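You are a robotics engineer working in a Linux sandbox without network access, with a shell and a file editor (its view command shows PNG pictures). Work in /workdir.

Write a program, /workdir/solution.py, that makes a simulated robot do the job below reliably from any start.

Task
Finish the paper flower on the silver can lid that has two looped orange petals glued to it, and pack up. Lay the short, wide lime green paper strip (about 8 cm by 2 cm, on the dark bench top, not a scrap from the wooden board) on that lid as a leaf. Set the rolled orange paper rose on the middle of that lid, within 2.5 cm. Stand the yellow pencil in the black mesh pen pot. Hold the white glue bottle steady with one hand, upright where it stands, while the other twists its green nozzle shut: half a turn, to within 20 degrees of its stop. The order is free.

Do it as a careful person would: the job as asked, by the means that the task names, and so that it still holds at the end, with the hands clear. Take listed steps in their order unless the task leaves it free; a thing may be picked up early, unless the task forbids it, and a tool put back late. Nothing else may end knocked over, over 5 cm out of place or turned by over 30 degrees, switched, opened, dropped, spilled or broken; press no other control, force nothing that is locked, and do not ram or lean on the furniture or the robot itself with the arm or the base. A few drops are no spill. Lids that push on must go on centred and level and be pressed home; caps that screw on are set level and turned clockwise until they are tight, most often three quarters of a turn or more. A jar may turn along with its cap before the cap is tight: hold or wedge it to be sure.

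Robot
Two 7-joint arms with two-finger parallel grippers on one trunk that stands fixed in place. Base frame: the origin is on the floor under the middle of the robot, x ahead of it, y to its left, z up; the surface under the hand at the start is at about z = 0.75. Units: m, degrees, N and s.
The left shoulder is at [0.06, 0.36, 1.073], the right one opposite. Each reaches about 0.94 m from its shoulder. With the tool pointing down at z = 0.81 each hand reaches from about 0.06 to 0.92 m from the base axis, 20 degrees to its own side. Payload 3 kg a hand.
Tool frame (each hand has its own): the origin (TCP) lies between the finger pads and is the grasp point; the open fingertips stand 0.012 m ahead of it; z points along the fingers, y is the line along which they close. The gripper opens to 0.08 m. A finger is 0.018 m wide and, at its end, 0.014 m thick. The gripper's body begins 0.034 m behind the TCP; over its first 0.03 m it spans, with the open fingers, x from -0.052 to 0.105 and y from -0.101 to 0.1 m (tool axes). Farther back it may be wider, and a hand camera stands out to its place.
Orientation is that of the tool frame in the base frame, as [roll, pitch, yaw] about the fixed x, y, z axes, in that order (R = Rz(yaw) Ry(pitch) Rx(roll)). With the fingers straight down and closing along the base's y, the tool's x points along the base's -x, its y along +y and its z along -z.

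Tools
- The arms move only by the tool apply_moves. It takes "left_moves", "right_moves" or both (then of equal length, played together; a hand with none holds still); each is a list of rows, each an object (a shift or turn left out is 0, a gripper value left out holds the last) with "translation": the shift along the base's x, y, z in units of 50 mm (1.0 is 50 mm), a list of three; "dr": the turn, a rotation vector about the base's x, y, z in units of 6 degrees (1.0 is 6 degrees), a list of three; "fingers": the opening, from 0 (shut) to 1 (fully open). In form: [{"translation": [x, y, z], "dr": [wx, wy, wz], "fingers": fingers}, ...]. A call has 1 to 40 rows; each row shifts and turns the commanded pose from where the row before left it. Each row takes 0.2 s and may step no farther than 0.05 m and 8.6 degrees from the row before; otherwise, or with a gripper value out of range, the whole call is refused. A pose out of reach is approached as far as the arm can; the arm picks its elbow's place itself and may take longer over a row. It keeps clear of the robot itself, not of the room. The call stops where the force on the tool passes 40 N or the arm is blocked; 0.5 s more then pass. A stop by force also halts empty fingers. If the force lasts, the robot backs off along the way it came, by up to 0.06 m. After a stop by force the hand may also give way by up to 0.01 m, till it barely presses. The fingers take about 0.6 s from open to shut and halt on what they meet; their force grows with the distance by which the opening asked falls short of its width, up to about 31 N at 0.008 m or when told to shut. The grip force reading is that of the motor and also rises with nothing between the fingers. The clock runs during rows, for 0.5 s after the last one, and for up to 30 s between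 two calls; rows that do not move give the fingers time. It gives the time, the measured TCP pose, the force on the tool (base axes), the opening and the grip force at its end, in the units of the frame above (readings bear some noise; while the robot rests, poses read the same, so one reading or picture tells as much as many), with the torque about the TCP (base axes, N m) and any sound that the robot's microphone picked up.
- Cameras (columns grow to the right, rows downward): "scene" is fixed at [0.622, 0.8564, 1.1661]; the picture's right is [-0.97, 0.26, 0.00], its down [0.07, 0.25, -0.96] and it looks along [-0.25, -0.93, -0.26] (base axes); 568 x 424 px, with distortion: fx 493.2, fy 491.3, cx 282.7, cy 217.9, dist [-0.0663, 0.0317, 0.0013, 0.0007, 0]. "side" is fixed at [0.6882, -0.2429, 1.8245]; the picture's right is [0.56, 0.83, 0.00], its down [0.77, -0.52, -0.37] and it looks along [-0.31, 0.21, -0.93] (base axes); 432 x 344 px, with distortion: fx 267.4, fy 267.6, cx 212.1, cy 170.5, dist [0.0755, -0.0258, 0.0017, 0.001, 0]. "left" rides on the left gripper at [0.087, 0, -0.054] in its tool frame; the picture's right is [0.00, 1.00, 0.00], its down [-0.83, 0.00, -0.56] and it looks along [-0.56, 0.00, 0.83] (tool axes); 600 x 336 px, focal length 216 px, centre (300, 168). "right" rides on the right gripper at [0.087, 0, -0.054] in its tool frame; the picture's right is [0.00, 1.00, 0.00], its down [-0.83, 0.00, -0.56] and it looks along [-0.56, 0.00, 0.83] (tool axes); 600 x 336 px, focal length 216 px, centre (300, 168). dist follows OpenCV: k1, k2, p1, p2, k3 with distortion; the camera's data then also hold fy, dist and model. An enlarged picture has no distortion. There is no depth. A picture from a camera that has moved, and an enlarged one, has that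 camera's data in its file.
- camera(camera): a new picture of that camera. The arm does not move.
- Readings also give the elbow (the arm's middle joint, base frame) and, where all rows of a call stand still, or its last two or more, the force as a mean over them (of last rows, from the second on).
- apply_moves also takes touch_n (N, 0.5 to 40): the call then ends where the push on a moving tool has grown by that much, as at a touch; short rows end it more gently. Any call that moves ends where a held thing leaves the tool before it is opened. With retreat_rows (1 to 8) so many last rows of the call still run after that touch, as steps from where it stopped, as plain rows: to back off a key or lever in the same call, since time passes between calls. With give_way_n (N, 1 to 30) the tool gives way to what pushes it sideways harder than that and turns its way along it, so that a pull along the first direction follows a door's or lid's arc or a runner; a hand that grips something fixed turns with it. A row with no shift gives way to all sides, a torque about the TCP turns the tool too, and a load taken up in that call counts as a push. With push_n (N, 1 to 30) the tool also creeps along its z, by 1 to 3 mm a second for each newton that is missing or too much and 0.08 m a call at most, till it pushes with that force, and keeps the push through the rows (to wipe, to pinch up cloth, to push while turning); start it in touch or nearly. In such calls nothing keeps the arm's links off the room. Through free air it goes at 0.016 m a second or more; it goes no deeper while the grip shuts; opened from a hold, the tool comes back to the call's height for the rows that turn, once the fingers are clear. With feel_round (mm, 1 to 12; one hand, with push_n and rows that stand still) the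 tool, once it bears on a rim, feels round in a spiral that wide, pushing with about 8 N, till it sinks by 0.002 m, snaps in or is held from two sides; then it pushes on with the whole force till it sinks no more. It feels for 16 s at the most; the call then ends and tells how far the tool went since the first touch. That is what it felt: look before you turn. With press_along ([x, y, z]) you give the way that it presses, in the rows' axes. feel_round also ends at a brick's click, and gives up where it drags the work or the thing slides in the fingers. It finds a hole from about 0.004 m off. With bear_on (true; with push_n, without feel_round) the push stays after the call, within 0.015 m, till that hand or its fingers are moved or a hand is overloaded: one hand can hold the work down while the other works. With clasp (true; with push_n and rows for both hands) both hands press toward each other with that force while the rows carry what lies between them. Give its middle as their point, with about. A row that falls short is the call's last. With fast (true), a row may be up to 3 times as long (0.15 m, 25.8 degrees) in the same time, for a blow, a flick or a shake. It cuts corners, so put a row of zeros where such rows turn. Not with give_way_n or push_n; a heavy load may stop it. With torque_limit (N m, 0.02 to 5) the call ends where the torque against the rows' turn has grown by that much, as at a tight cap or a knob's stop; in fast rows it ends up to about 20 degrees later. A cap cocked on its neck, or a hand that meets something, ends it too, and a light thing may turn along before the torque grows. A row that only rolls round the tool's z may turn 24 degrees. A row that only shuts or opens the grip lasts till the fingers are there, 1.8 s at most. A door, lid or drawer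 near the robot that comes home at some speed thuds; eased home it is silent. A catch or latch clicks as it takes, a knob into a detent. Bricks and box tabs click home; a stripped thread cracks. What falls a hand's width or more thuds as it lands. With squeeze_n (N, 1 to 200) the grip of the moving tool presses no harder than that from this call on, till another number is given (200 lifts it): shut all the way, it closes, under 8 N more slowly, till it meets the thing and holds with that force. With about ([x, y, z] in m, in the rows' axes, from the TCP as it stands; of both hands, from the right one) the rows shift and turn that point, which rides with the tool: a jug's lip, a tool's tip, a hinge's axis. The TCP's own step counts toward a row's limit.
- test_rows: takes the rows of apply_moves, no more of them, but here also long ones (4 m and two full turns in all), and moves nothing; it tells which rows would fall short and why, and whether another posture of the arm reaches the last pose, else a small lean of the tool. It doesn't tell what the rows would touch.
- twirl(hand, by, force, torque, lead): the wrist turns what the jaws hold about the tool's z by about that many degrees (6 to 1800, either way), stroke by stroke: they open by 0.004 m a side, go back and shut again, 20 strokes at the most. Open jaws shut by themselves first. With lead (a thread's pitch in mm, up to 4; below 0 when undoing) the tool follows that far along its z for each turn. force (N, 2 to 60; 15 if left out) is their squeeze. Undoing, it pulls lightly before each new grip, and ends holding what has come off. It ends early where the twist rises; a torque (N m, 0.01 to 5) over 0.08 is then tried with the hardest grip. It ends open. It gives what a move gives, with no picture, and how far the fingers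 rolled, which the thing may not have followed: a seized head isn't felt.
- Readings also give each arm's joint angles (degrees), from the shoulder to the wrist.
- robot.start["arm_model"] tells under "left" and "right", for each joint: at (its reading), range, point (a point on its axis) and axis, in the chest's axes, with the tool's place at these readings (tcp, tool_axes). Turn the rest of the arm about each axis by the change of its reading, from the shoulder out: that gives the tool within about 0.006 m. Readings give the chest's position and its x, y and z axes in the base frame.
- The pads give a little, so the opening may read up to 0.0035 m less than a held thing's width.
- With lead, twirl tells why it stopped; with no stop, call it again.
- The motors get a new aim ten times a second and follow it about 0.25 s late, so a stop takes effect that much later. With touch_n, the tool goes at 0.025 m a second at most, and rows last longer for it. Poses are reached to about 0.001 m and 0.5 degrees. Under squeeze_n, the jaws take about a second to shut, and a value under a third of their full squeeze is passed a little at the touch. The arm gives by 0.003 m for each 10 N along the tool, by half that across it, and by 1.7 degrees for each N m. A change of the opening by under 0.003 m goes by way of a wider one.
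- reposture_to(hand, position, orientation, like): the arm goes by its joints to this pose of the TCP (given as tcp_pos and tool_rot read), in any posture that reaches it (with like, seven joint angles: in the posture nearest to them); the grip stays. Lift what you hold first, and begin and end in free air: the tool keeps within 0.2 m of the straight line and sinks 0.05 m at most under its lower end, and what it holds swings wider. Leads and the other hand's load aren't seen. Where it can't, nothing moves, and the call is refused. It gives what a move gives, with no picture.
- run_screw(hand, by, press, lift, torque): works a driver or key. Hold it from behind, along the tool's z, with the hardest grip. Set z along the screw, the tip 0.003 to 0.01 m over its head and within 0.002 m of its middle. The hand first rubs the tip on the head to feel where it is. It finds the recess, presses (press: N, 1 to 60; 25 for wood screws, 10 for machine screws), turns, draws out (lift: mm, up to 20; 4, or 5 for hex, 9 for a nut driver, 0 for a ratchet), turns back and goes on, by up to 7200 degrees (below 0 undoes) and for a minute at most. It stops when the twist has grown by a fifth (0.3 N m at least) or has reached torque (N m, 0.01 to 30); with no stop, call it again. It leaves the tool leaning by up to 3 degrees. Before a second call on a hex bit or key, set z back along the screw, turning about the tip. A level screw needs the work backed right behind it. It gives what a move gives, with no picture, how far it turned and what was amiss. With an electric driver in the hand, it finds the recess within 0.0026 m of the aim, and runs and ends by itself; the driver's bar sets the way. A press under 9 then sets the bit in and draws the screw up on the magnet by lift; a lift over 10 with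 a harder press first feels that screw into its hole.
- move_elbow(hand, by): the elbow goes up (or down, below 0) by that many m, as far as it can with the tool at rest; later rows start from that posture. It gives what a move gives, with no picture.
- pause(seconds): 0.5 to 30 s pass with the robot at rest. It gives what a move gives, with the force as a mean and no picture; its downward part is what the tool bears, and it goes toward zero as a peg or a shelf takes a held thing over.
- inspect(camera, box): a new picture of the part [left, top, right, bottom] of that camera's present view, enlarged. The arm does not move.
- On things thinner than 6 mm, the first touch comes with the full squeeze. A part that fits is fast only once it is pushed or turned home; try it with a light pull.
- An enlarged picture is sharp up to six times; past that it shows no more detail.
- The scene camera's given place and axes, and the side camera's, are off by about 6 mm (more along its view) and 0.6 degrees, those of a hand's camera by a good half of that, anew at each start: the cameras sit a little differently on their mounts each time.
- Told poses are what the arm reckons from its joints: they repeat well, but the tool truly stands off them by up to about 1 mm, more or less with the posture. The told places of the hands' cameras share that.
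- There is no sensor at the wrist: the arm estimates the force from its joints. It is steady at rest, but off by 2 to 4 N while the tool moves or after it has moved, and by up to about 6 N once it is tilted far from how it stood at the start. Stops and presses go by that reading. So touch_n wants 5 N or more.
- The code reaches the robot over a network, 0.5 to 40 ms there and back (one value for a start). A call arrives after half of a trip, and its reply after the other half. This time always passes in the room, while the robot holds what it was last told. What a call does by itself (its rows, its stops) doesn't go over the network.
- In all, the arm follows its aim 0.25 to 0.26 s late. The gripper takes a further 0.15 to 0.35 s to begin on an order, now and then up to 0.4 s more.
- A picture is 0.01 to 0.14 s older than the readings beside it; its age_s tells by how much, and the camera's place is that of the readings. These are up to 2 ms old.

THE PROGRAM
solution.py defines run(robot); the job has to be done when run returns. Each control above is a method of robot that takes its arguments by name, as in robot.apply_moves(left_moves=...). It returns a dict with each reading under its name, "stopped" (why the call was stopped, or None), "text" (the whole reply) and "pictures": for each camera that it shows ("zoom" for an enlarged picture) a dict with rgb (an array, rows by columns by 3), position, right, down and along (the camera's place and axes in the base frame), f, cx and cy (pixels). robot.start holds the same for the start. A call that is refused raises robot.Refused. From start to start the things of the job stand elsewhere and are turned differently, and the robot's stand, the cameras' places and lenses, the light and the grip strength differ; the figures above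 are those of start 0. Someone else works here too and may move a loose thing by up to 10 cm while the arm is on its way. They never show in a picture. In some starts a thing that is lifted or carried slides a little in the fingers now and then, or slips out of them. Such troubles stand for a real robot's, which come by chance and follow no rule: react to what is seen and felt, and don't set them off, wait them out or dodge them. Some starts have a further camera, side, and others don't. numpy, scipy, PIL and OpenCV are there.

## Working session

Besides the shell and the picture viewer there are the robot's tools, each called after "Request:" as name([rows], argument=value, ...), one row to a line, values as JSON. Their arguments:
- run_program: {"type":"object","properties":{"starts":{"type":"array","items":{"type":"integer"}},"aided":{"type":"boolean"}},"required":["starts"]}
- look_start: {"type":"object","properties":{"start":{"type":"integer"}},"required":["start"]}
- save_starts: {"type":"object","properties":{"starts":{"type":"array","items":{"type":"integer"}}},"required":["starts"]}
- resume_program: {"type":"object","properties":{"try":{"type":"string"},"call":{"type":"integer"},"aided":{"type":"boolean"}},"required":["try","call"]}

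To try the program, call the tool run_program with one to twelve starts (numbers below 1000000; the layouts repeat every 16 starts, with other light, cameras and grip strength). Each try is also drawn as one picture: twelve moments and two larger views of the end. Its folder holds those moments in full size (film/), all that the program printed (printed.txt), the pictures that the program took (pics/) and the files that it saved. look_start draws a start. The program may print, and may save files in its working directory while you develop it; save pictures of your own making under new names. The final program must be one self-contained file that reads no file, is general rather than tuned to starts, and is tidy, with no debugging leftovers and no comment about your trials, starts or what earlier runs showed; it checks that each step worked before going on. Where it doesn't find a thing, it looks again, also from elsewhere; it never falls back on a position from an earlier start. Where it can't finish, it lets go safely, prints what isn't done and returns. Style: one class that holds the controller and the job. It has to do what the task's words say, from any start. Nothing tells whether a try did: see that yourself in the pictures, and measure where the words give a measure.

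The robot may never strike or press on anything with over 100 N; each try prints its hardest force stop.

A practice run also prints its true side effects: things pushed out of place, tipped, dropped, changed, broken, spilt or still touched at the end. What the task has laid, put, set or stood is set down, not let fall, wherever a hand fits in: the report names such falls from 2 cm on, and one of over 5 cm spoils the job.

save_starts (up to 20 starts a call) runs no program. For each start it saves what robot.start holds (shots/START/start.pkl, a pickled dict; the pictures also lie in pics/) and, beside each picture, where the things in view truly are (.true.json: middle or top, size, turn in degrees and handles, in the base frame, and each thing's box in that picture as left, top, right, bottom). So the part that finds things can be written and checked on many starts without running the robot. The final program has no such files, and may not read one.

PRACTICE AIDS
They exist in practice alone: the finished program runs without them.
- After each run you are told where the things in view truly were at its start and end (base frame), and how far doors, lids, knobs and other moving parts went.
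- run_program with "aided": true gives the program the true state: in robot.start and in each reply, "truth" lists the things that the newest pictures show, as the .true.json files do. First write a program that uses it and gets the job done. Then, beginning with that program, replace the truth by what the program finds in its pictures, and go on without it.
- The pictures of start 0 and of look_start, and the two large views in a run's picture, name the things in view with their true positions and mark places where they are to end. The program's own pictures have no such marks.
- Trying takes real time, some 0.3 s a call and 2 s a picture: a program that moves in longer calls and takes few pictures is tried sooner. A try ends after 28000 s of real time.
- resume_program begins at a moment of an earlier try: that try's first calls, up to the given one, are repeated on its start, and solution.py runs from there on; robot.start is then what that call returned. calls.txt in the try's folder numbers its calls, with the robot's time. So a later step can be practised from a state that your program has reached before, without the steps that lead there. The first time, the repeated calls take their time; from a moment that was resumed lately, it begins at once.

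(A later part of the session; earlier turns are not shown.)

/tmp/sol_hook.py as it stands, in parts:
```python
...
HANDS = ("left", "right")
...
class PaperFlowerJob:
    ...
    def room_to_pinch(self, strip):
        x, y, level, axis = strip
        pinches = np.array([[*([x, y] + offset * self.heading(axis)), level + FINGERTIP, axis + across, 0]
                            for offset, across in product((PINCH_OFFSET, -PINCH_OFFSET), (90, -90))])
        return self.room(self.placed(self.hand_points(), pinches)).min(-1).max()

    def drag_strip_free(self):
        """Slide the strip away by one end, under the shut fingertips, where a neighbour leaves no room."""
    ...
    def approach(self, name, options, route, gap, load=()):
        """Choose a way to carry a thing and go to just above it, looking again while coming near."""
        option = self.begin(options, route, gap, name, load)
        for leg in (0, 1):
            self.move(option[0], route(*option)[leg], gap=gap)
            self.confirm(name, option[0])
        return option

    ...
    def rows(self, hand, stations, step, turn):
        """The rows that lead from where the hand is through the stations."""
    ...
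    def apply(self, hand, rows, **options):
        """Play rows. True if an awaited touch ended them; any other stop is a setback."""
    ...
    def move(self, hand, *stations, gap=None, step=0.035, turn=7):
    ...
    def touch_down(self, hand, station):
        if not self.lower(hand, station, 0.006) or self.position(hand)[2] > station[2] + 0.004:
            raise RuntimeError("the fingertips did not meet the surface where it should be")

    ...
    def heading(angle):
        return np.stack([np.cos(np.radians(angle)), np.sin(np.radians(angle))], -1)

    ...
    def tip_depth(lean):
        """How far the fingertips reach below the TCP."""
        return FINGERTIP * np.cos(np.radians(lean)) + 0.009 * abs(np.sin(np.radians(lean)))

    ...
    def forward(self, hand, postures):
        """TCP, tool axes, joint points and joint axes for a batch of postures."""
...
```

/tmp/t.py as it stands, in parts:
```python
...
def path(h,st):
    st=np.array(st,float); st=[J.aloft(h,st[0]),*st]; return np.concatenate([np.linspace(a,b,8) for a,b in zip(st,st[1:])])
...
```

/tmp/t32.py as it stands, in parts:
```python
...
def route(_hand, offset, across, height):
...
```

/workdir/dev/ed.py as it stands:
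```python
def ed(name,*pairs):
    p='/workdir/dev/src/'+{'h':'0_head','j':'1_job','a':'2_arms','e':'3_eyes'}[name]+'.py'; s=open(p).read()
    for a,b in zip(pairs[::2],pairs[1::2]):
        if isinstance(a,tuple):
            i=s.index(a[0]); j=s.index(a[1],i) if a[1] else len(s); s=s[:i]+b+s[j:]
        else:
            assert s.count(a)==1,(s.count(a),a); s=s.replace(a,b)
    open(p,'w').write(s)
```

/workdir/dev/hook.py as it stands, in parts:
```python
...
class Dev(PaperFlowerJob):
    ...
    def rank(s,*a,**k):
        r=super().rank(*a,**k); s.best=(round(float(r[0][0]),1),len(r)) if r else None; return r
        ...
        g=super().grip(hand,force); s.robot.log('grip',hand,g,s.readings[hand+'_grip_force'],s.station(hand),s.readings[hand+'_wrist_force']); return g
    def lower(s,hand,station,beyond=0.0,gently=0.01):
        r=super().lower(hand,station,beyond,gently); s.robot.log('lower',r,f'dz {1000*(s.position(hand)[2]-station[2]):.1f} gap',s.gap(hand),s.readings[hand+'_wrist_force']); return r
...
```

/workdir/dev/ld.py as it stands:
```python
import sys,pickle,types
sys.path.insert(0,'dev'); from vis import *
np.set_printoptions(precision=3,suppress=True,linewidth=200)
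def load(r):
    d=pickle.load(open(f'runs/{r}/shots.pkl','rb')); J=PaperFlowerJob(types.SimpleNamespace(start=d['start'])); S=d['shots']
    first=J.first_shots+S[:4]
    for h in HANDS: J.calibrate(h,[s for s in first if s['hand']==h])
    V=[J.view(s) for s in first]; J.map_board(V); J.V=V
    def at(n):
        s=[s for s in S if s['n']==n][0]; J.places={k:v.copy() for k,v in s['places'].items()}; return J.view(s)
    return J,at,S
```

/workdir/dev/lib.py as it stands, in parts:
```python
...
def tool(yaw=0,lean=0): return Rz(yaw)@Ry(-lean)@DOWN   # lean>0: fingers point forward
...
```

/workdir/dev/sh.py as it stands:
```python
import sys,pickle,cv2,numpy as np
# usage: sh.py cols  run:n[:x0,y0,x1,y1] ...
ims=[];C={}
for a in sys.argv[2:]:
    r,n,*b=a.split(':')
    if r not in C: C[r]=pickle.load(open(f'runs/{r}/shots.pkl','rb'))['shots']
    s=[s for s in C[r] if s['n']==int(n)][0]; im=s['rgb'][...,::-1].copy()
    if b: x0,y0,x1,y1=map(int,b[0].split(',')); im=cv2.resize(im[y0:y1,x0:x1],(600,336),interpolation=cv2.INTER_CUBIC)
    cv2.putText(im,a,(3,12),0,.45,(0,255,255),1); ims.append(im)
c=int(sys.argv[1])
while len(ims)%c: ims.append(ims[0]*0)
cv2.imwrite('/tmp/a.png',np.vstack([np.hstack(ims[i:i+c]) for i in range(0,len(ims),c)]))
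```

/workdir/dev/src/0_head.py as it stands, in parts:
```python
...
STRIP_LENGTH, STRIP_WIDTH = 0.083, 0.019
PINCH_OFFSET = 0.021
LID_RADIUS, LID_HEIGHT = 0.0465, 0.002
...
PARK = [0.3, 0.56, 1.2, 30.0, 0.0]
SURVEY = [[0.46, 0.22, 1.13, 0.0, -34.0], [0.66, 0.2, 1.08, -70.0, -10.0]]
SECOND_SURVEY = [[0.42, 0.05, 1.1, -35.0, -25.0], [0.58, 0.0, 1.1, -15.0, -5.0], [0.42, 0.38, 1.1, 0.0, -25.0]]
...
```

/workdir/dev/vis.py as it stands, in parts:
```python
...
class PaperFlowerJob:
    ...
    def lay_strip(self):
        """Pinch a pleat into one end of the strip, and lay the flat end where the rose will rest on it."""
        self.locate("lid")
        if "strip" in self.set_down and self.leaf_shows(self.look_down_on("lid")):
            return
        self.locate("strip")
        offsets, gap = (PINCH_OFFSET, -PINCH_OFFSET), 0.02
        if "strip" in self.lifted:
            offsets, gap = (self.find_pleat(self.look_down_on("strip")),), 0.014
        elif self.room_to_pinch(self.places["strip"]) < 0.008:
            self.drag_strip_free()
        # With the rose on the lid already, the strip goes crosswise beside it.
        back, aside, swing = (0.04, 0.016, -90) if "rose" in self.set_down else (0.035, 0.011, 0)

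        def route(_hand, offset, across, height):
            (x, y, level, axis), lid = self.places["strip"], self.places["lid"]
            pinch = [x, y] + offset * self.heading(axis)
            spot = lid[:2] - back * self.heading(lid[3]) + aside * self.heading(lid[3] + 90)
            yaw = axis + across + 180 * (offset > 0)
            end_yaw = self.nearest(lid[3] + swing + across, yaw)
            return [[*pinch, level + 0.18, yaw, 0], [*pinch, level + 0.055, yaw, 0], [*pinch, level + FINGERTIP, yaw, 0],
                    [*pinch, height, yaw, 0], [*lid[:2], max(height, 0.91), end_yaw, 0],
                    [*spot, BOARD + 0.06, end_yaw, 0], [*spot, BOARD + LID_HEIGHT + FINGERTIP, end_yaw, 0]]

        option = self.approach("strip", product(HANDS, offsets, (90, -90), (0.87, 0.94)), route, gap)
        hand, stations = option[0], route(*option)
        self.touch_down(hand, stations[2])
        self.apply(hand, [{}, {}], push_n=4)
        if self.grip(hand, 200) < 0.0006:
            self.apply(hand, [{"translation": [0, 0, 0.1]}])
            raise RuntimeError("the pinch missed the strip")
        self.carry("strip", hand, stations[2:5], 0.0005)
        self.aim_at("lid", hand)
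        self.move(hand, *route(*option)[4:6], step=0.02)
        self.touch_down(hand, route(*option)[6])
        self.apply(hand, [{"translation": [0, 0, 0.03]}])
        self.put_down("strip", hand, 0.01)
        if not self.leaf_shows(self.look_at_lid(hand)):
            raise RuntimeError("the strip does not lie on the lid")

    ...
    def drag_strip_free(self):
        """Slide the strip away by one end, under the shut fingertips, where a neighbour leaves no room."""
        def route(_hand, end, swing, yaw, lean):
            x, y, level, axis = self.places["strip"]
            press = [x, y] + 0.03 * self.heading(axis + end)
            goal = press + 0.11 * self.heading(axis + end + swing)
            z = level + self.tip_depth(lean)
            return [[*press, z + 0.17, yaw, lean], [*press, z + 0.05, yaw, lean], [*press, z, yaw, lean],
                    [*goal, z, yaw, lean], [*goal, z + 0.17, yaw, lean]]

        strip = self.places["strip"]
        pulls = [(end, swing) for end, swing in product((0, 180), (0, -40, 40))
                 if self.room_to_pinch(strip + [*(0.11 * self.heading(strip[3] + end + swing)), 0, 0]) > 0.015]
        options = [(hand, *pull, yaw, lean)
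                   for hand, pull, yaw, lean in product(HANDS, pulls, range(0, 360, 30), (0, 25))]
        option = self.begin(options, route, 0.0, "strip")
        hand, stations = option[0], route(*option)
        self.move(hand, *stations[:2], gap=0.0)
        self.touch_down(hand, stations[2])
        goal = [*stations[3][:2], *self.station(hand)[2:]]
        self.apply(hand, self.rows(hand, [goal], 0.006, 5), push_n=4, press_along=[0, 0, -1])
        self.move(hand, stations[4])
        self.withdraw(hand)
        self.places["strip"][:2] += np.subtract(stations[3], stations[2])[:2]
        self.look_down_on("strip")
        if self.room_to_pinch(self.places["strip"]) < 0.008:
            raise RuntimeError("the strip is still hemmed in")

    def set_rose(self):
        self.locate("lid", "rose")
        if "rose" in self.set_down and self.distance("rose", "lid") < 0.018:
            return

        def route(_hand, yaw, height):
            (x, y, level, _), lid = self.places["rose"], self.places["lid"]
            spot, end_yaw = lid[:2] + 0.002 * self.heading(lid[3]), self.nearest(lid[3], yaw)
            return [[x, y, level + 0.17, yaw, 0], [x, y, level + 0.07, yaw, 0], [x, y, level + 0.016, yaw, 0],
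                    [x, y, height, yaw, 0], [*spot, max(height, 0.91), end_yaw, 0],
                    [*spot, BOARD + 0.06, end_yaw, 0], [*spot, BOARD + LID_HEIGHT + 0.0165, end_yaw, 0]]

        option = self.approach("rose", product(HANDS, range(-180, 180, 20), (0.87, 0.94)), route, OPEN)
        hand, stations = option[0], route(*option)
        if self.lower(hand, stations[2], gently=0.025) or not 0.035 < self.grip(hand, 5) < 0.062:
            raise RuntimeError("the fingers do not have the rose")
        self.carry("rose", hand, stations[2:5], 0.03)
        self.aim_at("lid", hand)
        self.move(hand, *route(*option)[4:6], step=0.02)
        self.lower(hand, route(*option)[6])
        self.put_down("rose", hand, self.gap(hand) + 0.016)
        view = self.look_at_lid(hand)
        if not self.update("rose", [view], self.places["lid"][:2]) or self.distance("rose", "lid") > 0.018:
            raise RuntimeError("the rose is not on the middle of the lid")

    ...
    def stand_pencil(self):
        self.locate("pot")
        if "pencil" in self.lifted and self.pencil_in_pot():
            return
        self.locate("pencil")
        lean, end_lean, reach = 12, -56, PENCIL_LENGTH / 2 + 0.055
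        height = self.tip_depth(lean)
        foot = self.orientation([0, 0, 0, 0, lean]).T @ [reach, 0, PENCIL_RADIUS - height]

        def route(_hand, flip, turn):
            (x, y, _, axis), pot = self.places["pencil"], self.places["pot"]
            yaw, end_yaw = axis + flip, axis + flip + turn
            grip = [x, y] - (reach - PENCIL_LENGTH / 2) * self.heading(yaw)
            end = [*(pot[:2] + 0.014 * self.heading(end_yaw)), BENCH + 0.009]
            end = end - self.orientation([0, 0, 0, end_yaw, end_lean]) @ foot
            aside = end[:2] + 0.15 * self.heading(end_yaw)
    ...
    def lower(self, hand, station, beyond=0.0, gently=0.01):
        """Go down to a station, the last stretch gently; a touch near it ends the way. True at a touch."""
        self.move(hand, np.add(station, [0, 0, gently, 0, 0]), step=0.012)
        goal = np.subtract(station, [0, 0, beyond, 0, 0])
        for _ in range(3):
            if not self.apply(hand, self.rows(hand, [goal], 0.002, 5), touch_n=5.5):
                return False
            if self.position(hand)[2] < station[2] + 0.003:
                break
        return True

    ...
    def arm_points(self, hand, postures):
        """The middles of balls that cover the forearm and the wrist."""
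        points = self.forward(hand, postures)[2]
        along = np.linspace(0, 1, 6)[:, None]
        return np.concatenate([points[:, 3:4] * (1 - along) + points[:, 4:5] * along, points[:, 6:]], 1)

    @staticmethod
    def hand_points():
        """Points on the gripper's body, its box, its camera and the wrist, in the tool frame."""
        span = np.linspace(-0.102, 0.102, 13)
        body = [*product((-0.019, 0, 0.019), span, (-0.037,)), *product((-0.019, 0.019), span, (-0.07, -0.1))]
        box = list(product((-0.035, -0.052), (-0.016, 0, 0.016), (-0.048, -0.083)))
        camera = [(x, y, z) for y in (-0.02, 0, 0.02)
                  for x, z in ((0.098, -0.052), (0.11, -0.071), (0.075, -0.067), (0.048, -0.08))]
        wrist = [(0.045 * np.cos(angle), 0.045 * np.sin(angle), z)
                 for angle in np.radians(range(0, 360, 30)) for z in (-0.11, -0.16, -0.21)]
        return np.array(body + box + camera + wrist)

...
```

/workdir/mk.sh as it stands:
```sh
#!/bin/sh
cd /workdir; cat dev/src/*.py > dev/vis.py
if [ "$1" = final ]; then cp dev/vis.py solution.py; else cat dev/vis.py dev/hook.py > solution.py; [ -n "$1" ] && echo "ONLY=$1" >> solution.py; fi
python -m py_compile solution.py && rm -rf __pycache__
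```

View /tmp/a.png

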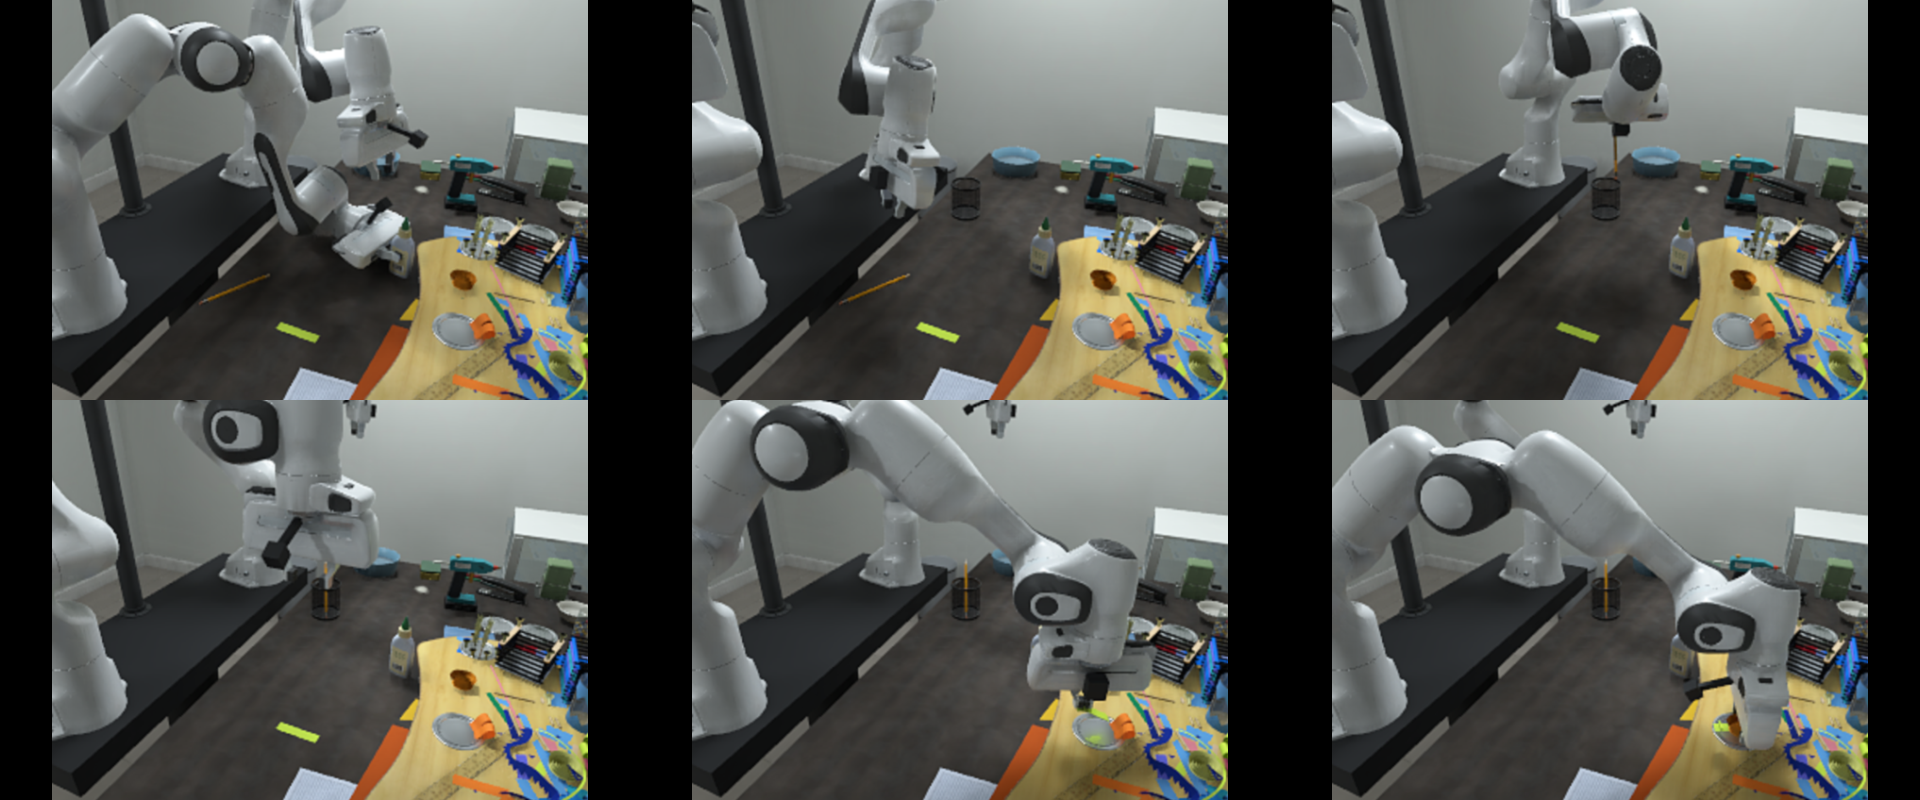

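```bash
cd /workdir && cat > /tmp/e2.py <<'E'
import sys; sys.path.insert(0,'dev')
from ed import ed
ed('h','PINCH_OFFSET = 0.021','PINCH_OFFSET = 0.018',
'SURVEY = [[0.46, 0.22, 1.13, 0.0, -34.0], [0.66, 0.2, 1.08, -70.0, -10.0]]','SURVEY = [[0.46, 0.22, 1.13, 0.0, -34.0], [0.6, 0.1, 1.13, 0.0, -34.0], [0.66, 0.2, 1.08, -70.0, -10.0]]')
ed('j',
'''        elif self.room_to_pinch(self.places["strip"]) < 0.008:
            self.drag_strip_free()
''','',
'''        option = self.approach("strip", product(HANDS, offsets, (90, -90), (0.87, 0.94)), route, gap)
''','''        options = list(product(HANDS, offsets, (90, -90), (0.87, 0.94)))
        room = self.room_to_pinch(self.places["strip"])
        if room < 0.008 or (room < 0.03 and not self.rank(options, route, gap, "strip")):
            self.drag_strip_free()
        option = self.approach("strip", options, route, gap)
''',
'+ [*(0.11 * self.heading(strip[3] + end + swing)), 0, 0]) > 0.015]','+ [*(0.11 * self.heading(strip[3] + end + swing)), 0, 0]) > 0.02]',
'        height = self.tip_depth(lean)\n','        height = self.tip_depth(lean) + 0.0005\n',
'''        self.touch_down(hand, stations[2])
        self.apply(hand, [{"translation": [0, 0, 0.012]}])
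''','''        self.lower(hand, stations[2])
''',
'gently=0.025','gently=0.022',
'''        self.move(hand, *route(*option)[4:6], step=0.02)
        self.lower(hand, route(*option)[6])
''','''        self.move(hand, *route(*option)[4:6], step=0.02)
        self.lower(hand, route(*option)[6])
''')
ed('a',
'self.rows(hand, [goal], 0.002, 5)','self.rows(hand, [goal], 0.0014, 5)',
'gently=0.01)','gently=0.008)',
'''        points = self.forward(hand, postures)[2]
        along = np.linspace(0, 1, 6)[:, None]
        return np.concatenate([points[:, 3:4] * (1 - along) + points[:, 4:5] * along, points[:, 6:]], 1)
''','''        tcp, tool, points, _ = self.forward(hand, postures)
        return np.stack([*np.linspace(points[:, 3], points[:, 4], 6), tcp - 0.2 * tool[:, :, 2]], 1)
''',
'''        body = [*product((-0.019, 0, 0.019), span, (-0.037,)), *product((-0.019, 0.019), span, (-0.07, -0.1))]
''','''        body = [*product((-0.019, 0, 0.019), span, (-0.037,)), *product((-0.019, 0.019), span, (-0.07,)),
                *product((-0.025, 0.025), span, (-0.1, -0.135))]
''')
s=open('dev/hook.py').read().replace('gently=0.01','gently=0.008'); open('dev/hook.py','w').write(s)
s=open('dev/ld.py').read().replace('S[:4]',"S[:4 if r<'015' else 6]"); open('dev/ld.py','w').write(s)
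E
python /tmp/e2.py && ./mk.sh
```

```text
(no output)
```

Request:
run_program(starts=[48,9,11,12,13,14], aided=true)

```text
start 48: the program ran to its end; ended at 209 s after 138 calls; force stops 0; side effects: none; picture: runs/016_start48/film.png
truly, at the start (base frame, m): paper strip middle [0.48, -0.25, 0.75], its own corners [[0.439, -0.239, 0.75], [0.438, -0.259, 0.75], [0.521, -0.261, 0.75], [0.522, -0.242, 0.75]], 100% lying open; can lid with two petals middle [0.759, -0.169, 0.791], turned -90.0 degrees; paper rose middle [0.729, -0.002, 0.801], turned -21.0 degrees; pencil middle [0.371, -0.004, 0.753], turned -61.0 degrees; pen pot middle [0.463, 0.284, 0.799], turned 138.0 degrees; glue bottle middle [0.45, -0.311, 0.808], turned -116.0 degrees; glue nozzle middle [0.45, -0.311, 0.879], turned to 180.0 degrees (shut 0.0, open 180.0); glue bottle collar middle [0.45, -0.311, 0.861], turned -116.0 degrees
truly, at the end (base frame, m): paper strip middle [0.732, -0.167, 0.792], its own corners [[0.772, -0.163, 0.792], [0.765, -0.145, 0.792], [0.696, -0.171, 0.79], [0.703, -0.189, 0.79]], 100% lying open; can lid with two petals middle [0.759, -0.169, 0.791], turned -90.0 degrees; paper rose middle [0.761, -0.169, 0.803], turned -23.0 degrees; pencil middle [0.465, 0.298, 0.823], turned 85.0 degrees; pen pot middle [0.463, 0.284, 0.799], turned 138.0 degrees; glue bottle middle [0.451, -0.311, 0.808], turned -116.0 degrees; glue nozzle middle [0.451, -0.311, 0.879], turned to 0.0 degrees (shut 0.0, open 180.0); water bowl middle [0.39, 0.56, 0.778], turned -90.0 degrees; glue bottle collar middle [0.451, -0.311, 0.861], turned -116.0 degrees
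truly, parts that move: glue nozzle turns from 0 (shut) to 180 (open) degrees: 180 at the start, -0 to 180 on the way, 0 at the end; hot glue stick slides from 0 (shut) to 44 (open) mm: 0 at the start, 0 to 0 on the way, 0 at the end; glue gun switch slides from 0 (shut) to 12 (open) mm: 0 at the start, 0 to 0 on the way, 0 at the end; glue gun trigger slides from 0 (shut) to 10 (open) mm: -0 at the start, -0 to -0 on the way, -0 at the end
All done.

start 9: the program ran to its end; ended at 228 s after 151 calls; force stops 1, the hardest at 56 N; side effects: none; picture: runs/016_start9/film.png
truly, at the start (base frame, m): paper strip middle [0.48, -0.2, 0.75], its own corners [[0.439, -0.189, 0.75], [0.438, -0.209, 0.75], [0.521, -0.211, 0.75], [0.522, -0.192, 0.75]], 100% lying open; can lid with two petals middle [0.759, -0.119, 0.791], turned -90.0 degrees; paper rose middle [0.745, 0.02, 0.801], turned 82.0 degrees; pencil middle [0.362, -0.076, 0.753], turned -18.0 degrees; pen pot middle [0.334, 0.079, 0.799], turned -10.0 degrees; glue bottle middle [0.557, -0.141, 0.808], turned -146.0 degrees; glue nozzle middle [0.557, -0.141, 0.879], turned to 180.0 degrees (shut 0.0, open 180.0); glue gun switch middle [0.671, 0.445, 0.907], slid to 0.0 (shut 0.0, open 0.012); hot glue stick middle [0.631, 0.438, 0.884], slid to 0.0 (shut 0.0, open 0.044); tassel stand middle [0.772, 0.167, 0.838], turned -90.0 degrees; paper scrap middle [0.724, 0.2, 0.79], its own corners [[0.714, 0.206, 0.79], [0.719, 0.194, 0.79], [0.729, 0.186, 0.79], [0.733, 0.212, 0.79]], 100% lying open; paper scrap middle [0.742, 0.175, 0.79], its own corners [[0.734, 0.211, 0.79], [0.723, 0.141, 0.79], [0.748, 0.133, 0.79], [0.764, 0.216, 0.79]], 100% lying open; glue bottle collar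 middle [0.557, -0.141, 0.861], turned -146.0 degrees; glue gun middle [0.721, 0.453, 0.838], turned 10.0 degrees; glue gun trigger middle [0.716, 0.453, 0.849], slid to -0.0 (shut 0.0, open 0.01); paper scrap middle [0.818, 0.206, 0.79], its own corners [[0.813, 0.226, 0.79], [0.81, 0.191, 0.79], [0.823, 0.18, 0.79], [0.828, 0.228, 0.79]], 100% lying open
truly, at the end (base frame, m): paper strip middle [0.741, -0.116, 0.793], its own corners [[0.705, -0.12, 0.791], [0.712, -0.138, 0.792], [0.781, -0.112, 0.792], [0.774, -0.094, 0.792]], 100% lying open; can lid with two petals middle [0.76, -0.119, 0.791], turned -90.0 degrees; paper rose middle [0.761, -0.117, 0.803], turned 82.0 degrees; pencil middle [0.362, -0.076, 0.753], turned -18.0 degrees; pen pot middle [0.334, 0.079, 0.799], turned -10.0 degrees; glue bottle middle [0.555, -0.142, 0.808], turned -136.0 degrees; glue nozzle middle [0.555, -0.142, 0.879], turned to 0.0 degrees (shut 0.0, open 180.0); water bowl middle [0.39, 0.61, 0.778], turned -90.0 degrees
truly, parts that move: glue nozzle turns from 0 (shut) to 180 (open) degrees: 180 at the start, -0 to 180 on the way, 0 at the end; glue gun switch slides from 0 (shut) to 12 (open) mm: 0 at the start, 0 to 0 on the way, 0 at the end; hot glue stick slides from 0 (shut) to 44 (open) mm: 0 at the start, 0 to 0 on the way, 0 at the end; glue gun trigger slides from 0 (shut) to 10 (open) mm: -0 at the start, -0 to -0 on the way, -0 at the end
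Could not yet twist the glue nozzle shut: the bottle is not where it was
Could not yet stand the pencil in the pot: no hand has a clear way there
Could not yet stand the pencil in the pot: no hand has a clear way there
Could not yet stand the pencil in the pot: no hand has a clear way there
Could not yet stand the pencil in the pot: no hand has a clear way there
Could not yet stand the pencil in the pot: no hand has a clear way there
Could not yet stand the pencil in the pot: no hand has a clear way there
Could not yet stand the pencil in the pot: no hand has a clear way there
Could not yet stand the pencil in the pot: no hand has a clear way there
Not done: stand the pencil in the pot

start 11: the program ran to its end; ended at 282 s after 191 calls; force stops 0; side effects: none; picture: runs/016_start11/film.png
truly, at the start (base frame, m): paper strip middle [0.48, -0.2, 0.75], its own corners [[0.439, -0.189, 0.75], [0.438, -0.208, 0.75], [0.521, -0.211, 0.75], [0.522, -0.192, 0.75]], 100% lying open; can lid with two petals middle [0.76, -0.119, 0.791], turned -90.0 degrees; paper rose middle [0.694, 0.043, 0.801], turned -65.0 degrees; pencil middle [0.46, -0.025, 0.753], turned -95.0 degrees; pen pot middle [0.409, 0.241, 0.799], turned 177.0 degrees; glue bottle middle [0.549, -0.117, 0.808], turned -109.0 degrees; glue nozzle middle [0.549, -0.117, 0.879], turned to 180.0 degrees (shut 0.0, open 180.0); glue bottle collar middle [0.549, -0.117, 0.861], turned -109.0 degrees; glue gun switch middle [0.67, 0.445, 0.907], slid to 0.0 (shut 0.0, open 0.012); hot glue stick middle [0.631, 0.438, 0.884], slid to 0.0 (shut 0.0, open 0.044); tassel stand middle [0.772, 0.167, 0.838], turned -90.0 degrees; paper scrap middle [0.724, 0.2, 0.79], its own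 corners [[0.714, 0.207, 0.79], [0.719, 0.194, 0.79], [0.729, 0.186, 0.79], [0.733, 0.212, 0.79]], 100% lying open
truly, at the end (base frame, m): paper strip middle [0.812, -0.336, 0.794], its own corners [[0.804, -0.367, 0.795], [0.824, -0.365, 0.794], [0.818, -0.299, 0.794], [0.798, -0.301, 0.795]], 88% lying open; can lid with two petals middle [0.76, -0.119, 0.791], turned -90.0 degrees; paper rose middle [0.827, -0.312, 0.805], turned -91.0 degrees; pencil middle [0.409, 0.257, 0.824], turned -91.0 degrees; pen pot middle [0.409, 0.241, 0.799], turned 177.0 degrees; glue bottle middle [0.549, -0.116, 0.808], turned -110.0 degrees; glue nozzle middle [0.549, -0.116, 0.879], turned to 0.0 degrees (shut 0.0, open 180.0); water bowl middle [0.39, 0.61, 0.778], turned -90.0 degrees
truly, parts that move: glue nozzle turns from 0 (shut) to 180 (open) degrees: 180 at the start, -0 to 180 on the way, 0 at the end; glue gun switch slides from 0 (shut) to 12 (open) mm: 0 at the start, 0 to 0 on the way, 0 at the end; hot glue stick slides from 0 (shut) to 44 (open) mm: 0 at the start, 0 to 0 on the way, 0 at the end; glue gun trigger slides from 0 (shut) to 10 (open) mm: -0 at the start, -0 to -0 on the way, -0 at the end
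Could not yet lay the strip on the lid: the lid has moved
All done.

start 12: the program ran to its end; ended at 231 s after 154 calls; force stops 0; side effects: none; picture: runs/016_start12/film.png
truly, at the start (base frame, m): paper strip middle [0.43, -0.2, 0.75], its own corners [[0.389, -0.189, 0.75], [0.388, -0.209, 0.75], [0.471, -0.211, 0.75], [0.472, -0.192, 0.75]], 100% lying open; can lid with two petals middle [0.709, -0.119, 0.791], turned -90.0 degrees; paper rose middle [0.641, 0.051, 0.801], turned -130.0 degrees; pencil middle [0.407, -0.114, 0.753], turned -34.0 degrees; pen pot middle [0.464, 0.27, 0.799], turned -93.0 degrees; glue bottle middle [0.349, 0.087, 0.808], turned 118.0 degrees; glue nozzle middle [0.349, 0.087, 0.879], turned to 180.0 degrees (shut 0.0, open 180.0); glue gun switch middle [0.621, 0.445, 0.907], slid to 0.0 (shut 0.0, open 0.012); hot glue stick middle [0.581, 0.438, 0.884], slid to 0.0 (shut 0.0, open 0.044); paper petal middle [0.753, -0.116, 0.802], its own corners [[0.735, -0.11, 0.793], [0.738, -0.129, 0.792], [0.769, -0.123, 0.806], [0.766, -0.104, 0.806]], 99% lying open; paper petal middle [0.744, -0.094, 0.801], its own corners [[0.725, -0.094, 0.792], [0.734, -0.111, 0.793], [0.762, -0.094, 0.804], [0.753, -0.078, 0.804]], 100% lying open; ruler middle [0.735, -0.204, 0.791], turned -121.0 degrees; paper strip middle [0.757, -0.23, 0.792], its own corners [[0.715, -0.221, 0.792], [0.715, -0.241, 0.792], [0.798, -0.238, 0.793], [0.798, -0.218, 0.792]], 100% lying open; zigzag paper strip middle [0.821, -0.175, 0.799], its own corners [[0.786, -0.129, 0.792], [0.774, -0.235, 0.792], [0.862, -0.233, 0.81], [0.833, -0.066, 0.793]], 100% lying open; paper scrap middle [0.817, -0.16, 0.79], its own corners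 [[0.806, -0.137, 0.79], [0.811, -0.187, 0.79], [0.83, -0.185, 0.79], [0.823, -0.131, 0.79]], 100% lying open; paper strip middle [0.78, -0.264, 0.792], its own corners [[0.802, -0.227, 0.79], [0.744, -0.287, 0.794], [0.758, -0.3, 0.794], [0.816, -0.241, 0.79]], 100% lying open
truly, at the end (base frame, m): paper strip middle [0.688, -0.117, 0.793], its own corners [[0.727, -0.113, 0.792], [0.721, -0.094, 0.792], [0.651, -0.12, 0.79], [0.658, -0.138, 0.79]], 100% lying open; can lid with two petals middle [0.71, -0.119, 0.791], turned -90.0 degrees; paper rose middle [0.713, -0.118, 0.803], turned -131.0 degrees; pencil middle [0.466, 0.284, 0.822], turned 86.0 degrees; pen pot middle [0.464, 0.27, 0.799], turned -93.0 degrees; glue bottle middle [0.349, 0.086, 0.808], turned 117.0 degrees; glue nozzle middle [0.349, 0.086, 0.879], turned to 0.0 degrees (shut 0.0, open 180.0); water bowl middle [0.34, 0.61, 0.778], turned -90.0 degrees; hot glue stick middle [0.581, 0.438, 0.884], slid to 0.0 (shut 0.0, open 0.044); glue gun switch middle [0.621, 0.445, 0.907], slid to 0.0 (shut 0.0, open 0.012)
truly, parts that move: glue nozzle turns from 0 (shut) to 180 (open) degrees: 180 at the start, -0 to 180 on the way, 0 at the end; glue gun switch slides from 0 (shut) to 12 (open) mm: 0 at the start, 0 to 0 on the way, 0 at the end; hot glue stick slides from 0 (shut) to 44 (open) mm: 0 at the start, 0 to 0 on the way, 0 at the end; glue gun trigger slides from 0 (shut) to 10 (open) mm: -0 at the start, -0 to -0 on the way, -0 at the end
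Could not yet lay the strip on the lid: the pinch missed the strip
All done.

start 13: the program ran to its end; ended at 551 s after 387 calls; force stops 0; side effects: amber rose tipped; stick was pushed out of place; picture: runs/016_start13/film.png
truly, at the start (base frame, m): paper strip middle [0.43, -0.2, 0.75], its own corners [[0.389, -0.189, 0.75], [0.388, -0.209, 0.75], [0.471, -0.211, 0.75], [0.472, -0.192, 0.75]], 100% lying open; can lid with two petals middle [0.709, -0.119, 0.791], turned -90.0 degrees; paper rose middle [0.678, 0.07, 0.801], turned -50.0 degrees; pencil middle [0.394, -0.102, 0.753], turned -81.0 degrees; pen pot middle [0.422, 0.356, 0.799], turned 95.0 degrees; glue bottle middle [0.307, 0.121, 0.808], turned 88.0 degrees; glue nozzle middle [0.307, 0.121, 0.879], turned to 180.0 degrees (shut 0.0, open 180.0); glue gun switch middle [0.621, 0.445, 0.907], slid to 0.0 (shut 0.0, open 0.012); hot glue stick middle [0.581, 0.438, 0.884], slid to 0.0 (shut 0.0, open 0.044); paper petal middle [0.753, -0.116, 0.802], its own corners [[0.735, -0.11, 0.793], [0.738, -0.129, 0.792], [0.769, -0.123, 0.806], [0.766, -0.104, 0.806]], 99% lying open; paper petal middle [0.744, -0.094, 0.801], its own corners [[0.725, -0.094, 0.792], [0.734, -0.111, 0.793], [0.762, -0.094, 0.804], [0.753, -0.078, 0.804]], 100% lying open; ruler middle [0.735, -0.204, 0.791], turned -121.0 degrees; paper strip middle [0.757, -0.23, 0.792], its own corners [[0.715, -0.221, 0.792], [0.715, -0.241, 0.792], [0.798, -0.238, 0.793], [0.798, -0.218, 0.792]], 100% lying open; zigzag paper strip middle [0.821, -0.175, 0.799], its own corners [[0.786, -0.129, 0.792], [0.774, -0.235, 0.792], [0.862, -0.233, 0.81], [0.833, -0.066, 0.793]], 100% lying open; glue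 gun middle [0.671, 0.454, 0.838], turned 10.0 degrees; paper strip middle [0.78, -0.264, 0.792], its own corners [[0.802, -0.227, 0.79], [0.744, -0.287, 0.794], [0.758, -0.3, 0.794], [0.816, -0.241, 0.79]], 100% lying open
truly, at the end (base frame, m): paper strip middle [0.69, -0.113, 0.792], its own corners [[0.729, -0.106, 0.792], [0.721, -0.088, 0.792], [0.654, -0.119, 0.792], [0.662, -0.136, 0.792]], 100% lying open; can lid with two petals middle [0.71, -0.119, 0.791], turned -90.0 degrees; paper rose middle [0.746, 0.012, 0.814], turned -61.0 degrees; pencil middle [0.406, 0.356, 0.825], turned 8.0 degrees; pen pot middle [0.422, 0.356, 0.799], turned 95.0 degrees; glue bottle middle [0.307, 0.121, 0.808], turned 88.0 degrees; glue nozzle middle [0.307, 0.121, 0.879], turned to 0.0 degrees (shut 0.0, open 180.0); water bowl middle [0.34, 0.61, 0.778], turned -90.0 degrees; hot glue stick middle [0.581, 0.438, 0.884], slid to 0.0 (shut 0.0, open 0.044); glue gun switch middle [0.621, 0.445, 0.907], slid to 0.0 (shut 0.0, open 0.012)
truly, parts that move: glue nozzle turns from 0 (shut) to 180 (open) degrees: 180 at the start, -0 to 180 on the way, 0 at the end; glue gun switch slides from 0 (shut) to 12 (open) mm: 0 at the start, 0 to 0 on the way, 0 at the end; hot glue stick slides from 0 (shut) to 44 (open) mm: 0 at the start, 0 to 0 on the way, 0 at the end; glue gun trigger slides from 0 (shut) to 10 (open) mm: -0 at the start, -0 to -0 on the way, -0 at the end
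Could not yet set the rose on the lid: stopped in row 8 (right hand): the held thing left the tool; the commanded pose is now the measured one
Could not yet set the rose on the lid: the rose is not where it was
Could not yet set the rose on the lid: the rose is not where it was
Could not yet set the rose on the lid: the rose is nowhere to be seen
Could not yet set the rose on the lid: the rose is not where it was
Could not yet set the rose on the lid: the rose has moved
Could not yet set the rose on the lid: the rose is not where it was
Could not yet set the rose on the lid: the rose is not where it was
Not done: set the rose on the lid

start 14: the program ran to its end; ended at 208 s after 138 calls; force stops 0; side effects: none; picture: runs/016_start14/film.png
truly, at the start (base frame, m): paper strip middle [0.48, -0.25, 0.75], its own corners [[0.439, -0.239, 0.75], [0.438, -0.259, 0.75], [0.521, -0.261, 0.75], [0.522, -0.242, 0.75]], 100% lying open; can lid with two petals middle [0.759, -0.169, 0.791], turned -90.0 degrees; paper rose middle [0.719, -0.031, 0.801], turned -35.0 degrees; pencil middle [0.399, -0.009, 0.753], turned -101.0 degrees; pen pot middle [0.313, 0.184, 0.799], turned 64.0 degrees; glue bottle middle [0.616, 0.039, 0.808], turned -78.0 degrees; glue nozzle middle [0.616, 0.039, 0.879], turned to 180.0 degrees (shut 0.0, open 180.0); glue bottle collar middle [0.616, 0.039, 0.861], turned -78.0 degrees; ruler middle [0.785, -0.254, 0.791], turned -121.0 degrees; paper petal middle [0.803, -0.166, 0.802], its own corners [[0.785, -0.16, 0.793], [0.788, -0.179, 0.792], [0.819, -0.173, 0.806], [0.816, -0.154, 0.806]], 99% lying open; glue gun switch middle [0.671, 0.395, 0.907], slid to 0.0 (shut 0.0, open 0.012); hot glue stick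 middle [0.631, 0.388, 0.884], slid to 0.0 (shut 0.0, open 0.044); paper petal middle [0.794, -0.144, 0.801], its own corners [[0.775, -0.144, 0.792], [0.784, -0.161, 0.793], [0.812, -0.144, 0.804], [0.803, -0.128, 0.804]], 100% lying open; paper strip middle [0.807, -0.28, 0.792], its own corners [[0.765, -0.271, 0.792], [0.765, -0.291, 0.792], [0.848, -0.288, 0.793], [0.848, -0.268, 0.792]], 100% lying open; paper sheet middle [0.67, -0.27, 0.751], its own corners [[0.64, -0.158, 0.75], [0.617, -0.379, 0.751], [0.704, -0.385, 0.751], [0.721, -0.159, 0.75]], 100% lying open; paper strip middle [0.83, -0.314, 0.792], its own corners [[0.852, -0.277, 0.79], [0.794, -0.337, 0.794], [0.808, -0.35, 0.794], [0.866, -0.291, 0.79]], 100% lying open
truly, at the end (base frame, m): paper strip middle [0.736, -0.175, 0.793], its own corners [[0.775, -0.179, 0.792], [0.772, -0.159, 0.792], [0.703, -0.17, 0.791], [0.706, -0.189, 0.791]], 94% lying open; can lid with two petals middle [0.76, -0.169, 0.791], turned -90.0 degrees; paper rose middle [0.761, -0.167, 0.803], turned -35.0 degrees; pencil middle [0.308, 0.199, 0.825], turned -71.0 degrees; pen pot middle [0.313, 0.184, 0.799], turned 64.0 degrees; glue bottle middle [0.616, 0.039, 0.808], turned -78.0 degrees; glue nozzle middle [0.616, 0.039, 0.879], turned to 0.0 degrees (shut 0.0, open 180.0); water bowl middle [0.39, 0.56, 0.778], turned -90.0 degrees
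truly, parts that move: glue nozzle turns from 0 (shut) to 180 (open) degrees: 180 at the start, -0 to 180 on the way, 0 at the end; glue gun switch slides from 0 (shut) to 12 (open) mm: 0 at the start, 0 to 0 on the way, 0 at the end; hot glue stick slides from 0 (shut) to 44 (open) mm: 0 at the start, 0 to 0 on the way, 0 at the end; glue gun trigger slides from 0 (shut) to 10 (open) mm: -0 at the start, -0 to -0 on the way, -0 at the end
All done.
```

```bash
cd /workdir && grep -n "see lid\|SETB\|leaf\|see strip" runs/016_start11/log.txt | cut -c1-150 | head -12; echo; sed -n '/begin bottle/,/== stand/p' runs/016_start9/log.txt | cut -c1-170 | head -12; grep -n "STOP" runs/016_start9/log.txt | cut -c1-200; echo; sed -n '/== set/,/== lay/p' runs/016_start13/log.txt | grep -v "begin None" | cut -c1-140 | head -30
```

```text
4:[18 t21] see lid True 0.83 [ 0.76  -0.118  0.79  19.262] err [0. 1.] 
6:[18 t21] see strip True 0.83 [  0.482  -0.201   0.75  178.421] err [ 2.2 -0.8] lies_open 1.0
39:[94 t132] see strip True 0.90 [  0.481  -0.2     0.75  178.214] err [1.  0.1] lies_open 1.0
40:[96 t133] see strip True 0.92 [  0.48   -0.201   0.75  178.559] err [ 0.1 -0.6] lies_open 1.0
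43:[103 t148] see lid True 0.56 [  0.72   -0.268   0.79  151.238] err [ -40. -149.] 
45:[111 t162] see lid True 0.74 [ 0.822 -0.316  0.79  92.751] err [  62. -197.] 
46:[111 t162] SETBACK RuntimeError: the lid has moved ['attempt', 'lay_strip', 'look_at_lid', 'confirm']
48:[116 t168] see lid True 0.70 [ 0.822 -0.315  0.79  81.804] err [  62. -196.] 
49:[116 t168] leaf False
52:[135 t196] see strip True 0.93 [  0.731  -0.289   0.79  160.122] err [-0.4  0.8] lies_open 0.94
54:[139 t201] see strip True 0.93 [  0.728  -0.291   0.79  159.905] err [-3.1 -1.1] lies_open 0.94
57:[145 t210] see strip True 0.92 [  0.73   -0.289   0.79  160.524] err [-1.5  0.8] lies_open 0.94

[27 t38] begin bottle ('left', 258) [-38   8  77 132 135  41  24] cost (4.3, 2)
[31 t44] begin bottle ('right', 258, 0) [ 14   2  21 115 -15  68 -70] cost (0.4, 2)
[33 t45] see bottle True 0.82 [ 0.555 -0.141  0.75  34.133] err [-2.3 -0.5] 
[34 t45] nozzle 0 true 0 err [-0.8 -0.5] axis 1 yaw -146.0 tilt 0
[36 t50] grip left 0.052 9.9 [  0.555  -0.141   0.807 112.804 -83.7  ] [1.9, -0.4, 0.5]
[37 t50] see bottle True 0.56 [ 0.553 -0.143  0.75  34.591] err [-2.8 -2.5] 
[38 t50] stroke from 0
[41 t56] grip right 0.015 6.4 [  0.554  -0.142   0.885 159.499  -0.1  ] [0.9, 0.9, -1.1]
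[45 t64] see bottle False 0.44 [ 0.555 -0.145  0.75  34.591] err [-1. -3.] 
[45 t64] SETBACK RuntimeError: the bottle is not where it was ['attempt', 'shut_glue', 'find_wings', 'confirm']
[49 t70] STOP apply_moves stopped in row 8 (right hand): the force on the tool passed its limit at 56 N (the readings are from after the stop) (hand on the other arm); th
[53 t78] begin None ('left',) [  0  -2  15 111   9 105  14] cost (2.0, 2)
23:[49 t70] STOP apply_moves stopped in row 8 (right hand): the force on the tool passed its limit at 56 N (the readings are from after the stop) (hand on the other arm); the commanded pose is now the

[113 t170] == set the rose on the lid
[116 t177] begin rose ('right', 60, 0.87) [ 26  12  10 102  -2  66 -24] cost (0.6, 73)
[118 t178] see rose True 0.99 [0.679 0.071 0.79  0.   ] err [1. 1.] 
[120 t180] see rose True 0.93 [0.678 0.07  0.79  0.   ] err [0. 0.] 
[122 t185] lower False dz 0.9 gap 0.08 [0.4, 0.5, 0.5]
[123 t189] grip right 0.0514 5.9 [ 0.678  0.07   0.807 59.8    0.   ] [-0.2, 0.3, -0.3]
[125 t193] STOP apply_moves stopped in row 8 (right hand): the held thing left the tool; the commanded pose is now the measured one
[125 t193] SETBACK RuntimeError: stopped in row 8 (right hand): the held thing left the tool; the commanded pose is now the measured one ['a
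[128 t198] lower False dz 0.3 gap 0.0 [0.8, 0.5, 0.0]
[149 t227] see rose False 0.57 [ 0.772 -0.28   0.79   0.   ] err [  26. -292.] tilt 71
[167 t248] see rose True 0.61 [0.756 0.012 0.79  0.   ] err [10.  0.] tilt 71
[169 t252] begin rose ('right', 80, 0.87) [ 17  12  12 101  -3  67 -50] cost (1.8, 79)
[171 t254] see rose False 0.58 [0.746 0.016 0.79  0.   ] err [0. 4.] tilt 71
[171 t254] SETBACK RuntimeError: the rose is not where it was ['attempt', 'set_rose', 'approach', 'confirm']
[190 t281] see rose False 0.56 [ 0.772 -0.28   0.79   0.   ] err [  26. -292.] tilt 71
[208 t306] see rose True 0.62 [0.756 0.012 0.79  0.   ] err [10.  0.] tilt 71
[210 t310] begin rose ('right', 80, 0.94) [ 26  12   3 101  -1  66 -52] cost (1.8, 77)
[212 t312] see rose False 0.57 [0.746 0.018 0.79  0.   ] err [0. 6.] tilt 71
[212 t312] SETBACK RuntimeError: the rose is not where it was ['attempt', 'set_rose', 'approach', 'confirm']
[231 t337] see rose False 0.55 [ 0.772 -0.28   0.79   0.   ] err [  26. -292.] tilt 71
[249 t362] see rose False 0.59 [ 0.786 -0.124  0.75   0.   ] err [  40. -136.] tilt 71
[249 t362] SETBACK RuntimeError: the rose is nowhere to be seen ['attempt', 'set_rose', 'locate']
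[267 t386] see rose False 0.57 [ 0.772 -0.28   0.79   0.   ] err [  26. -292.] tilt 71
[285 t411] see rose True 0.60 [0.756 0.012 0.79  0.   ] err [10.  0.] tilt 71
[287 t415] begin rose ('right', 100, 0.87) [ 27  12   2 101   0  66 -72] cost (1.9, 77)
[289 t417] see rose True 0.67 [0.745 0.016 0.79  0.   ] err [-1.  4.] tilt 71
[291 t419] see rose False 0.60 [0.742 0.017 0.79  0.   ] err [-4.  5.] tilt 71
[291 t419] SETBACK RuntimeError: the rose is not where it was ['attempt', 'set_rose', 'approach', 'confirm']
[310 t444] see rose False 0.57 [ 0.774 -0.28   0.79   0.   ] err [  28. -292.] tilt 71
[328 t468] see rose True 0.60 [ 0.786 -0.124  0.75   0.   ] err [  40. -136.] tilt 71
```

```bash
cd /workdir && python dev/sh.py 2 016_start11:103 016_start11:111 016_start9:45 016_start13:171 016_start13:291 016_start13:120; sed -n 44,50p runs/016_start9/calls.txt
```

```text
44 64.4 s apply_moves
45 64.4 s camera
46 65.8 s apply_moves
47 67.0 s apply_moves
48 68.5 s apply_moves
49 70.5 s apply_moves
50 73.2 s reposture_to
```

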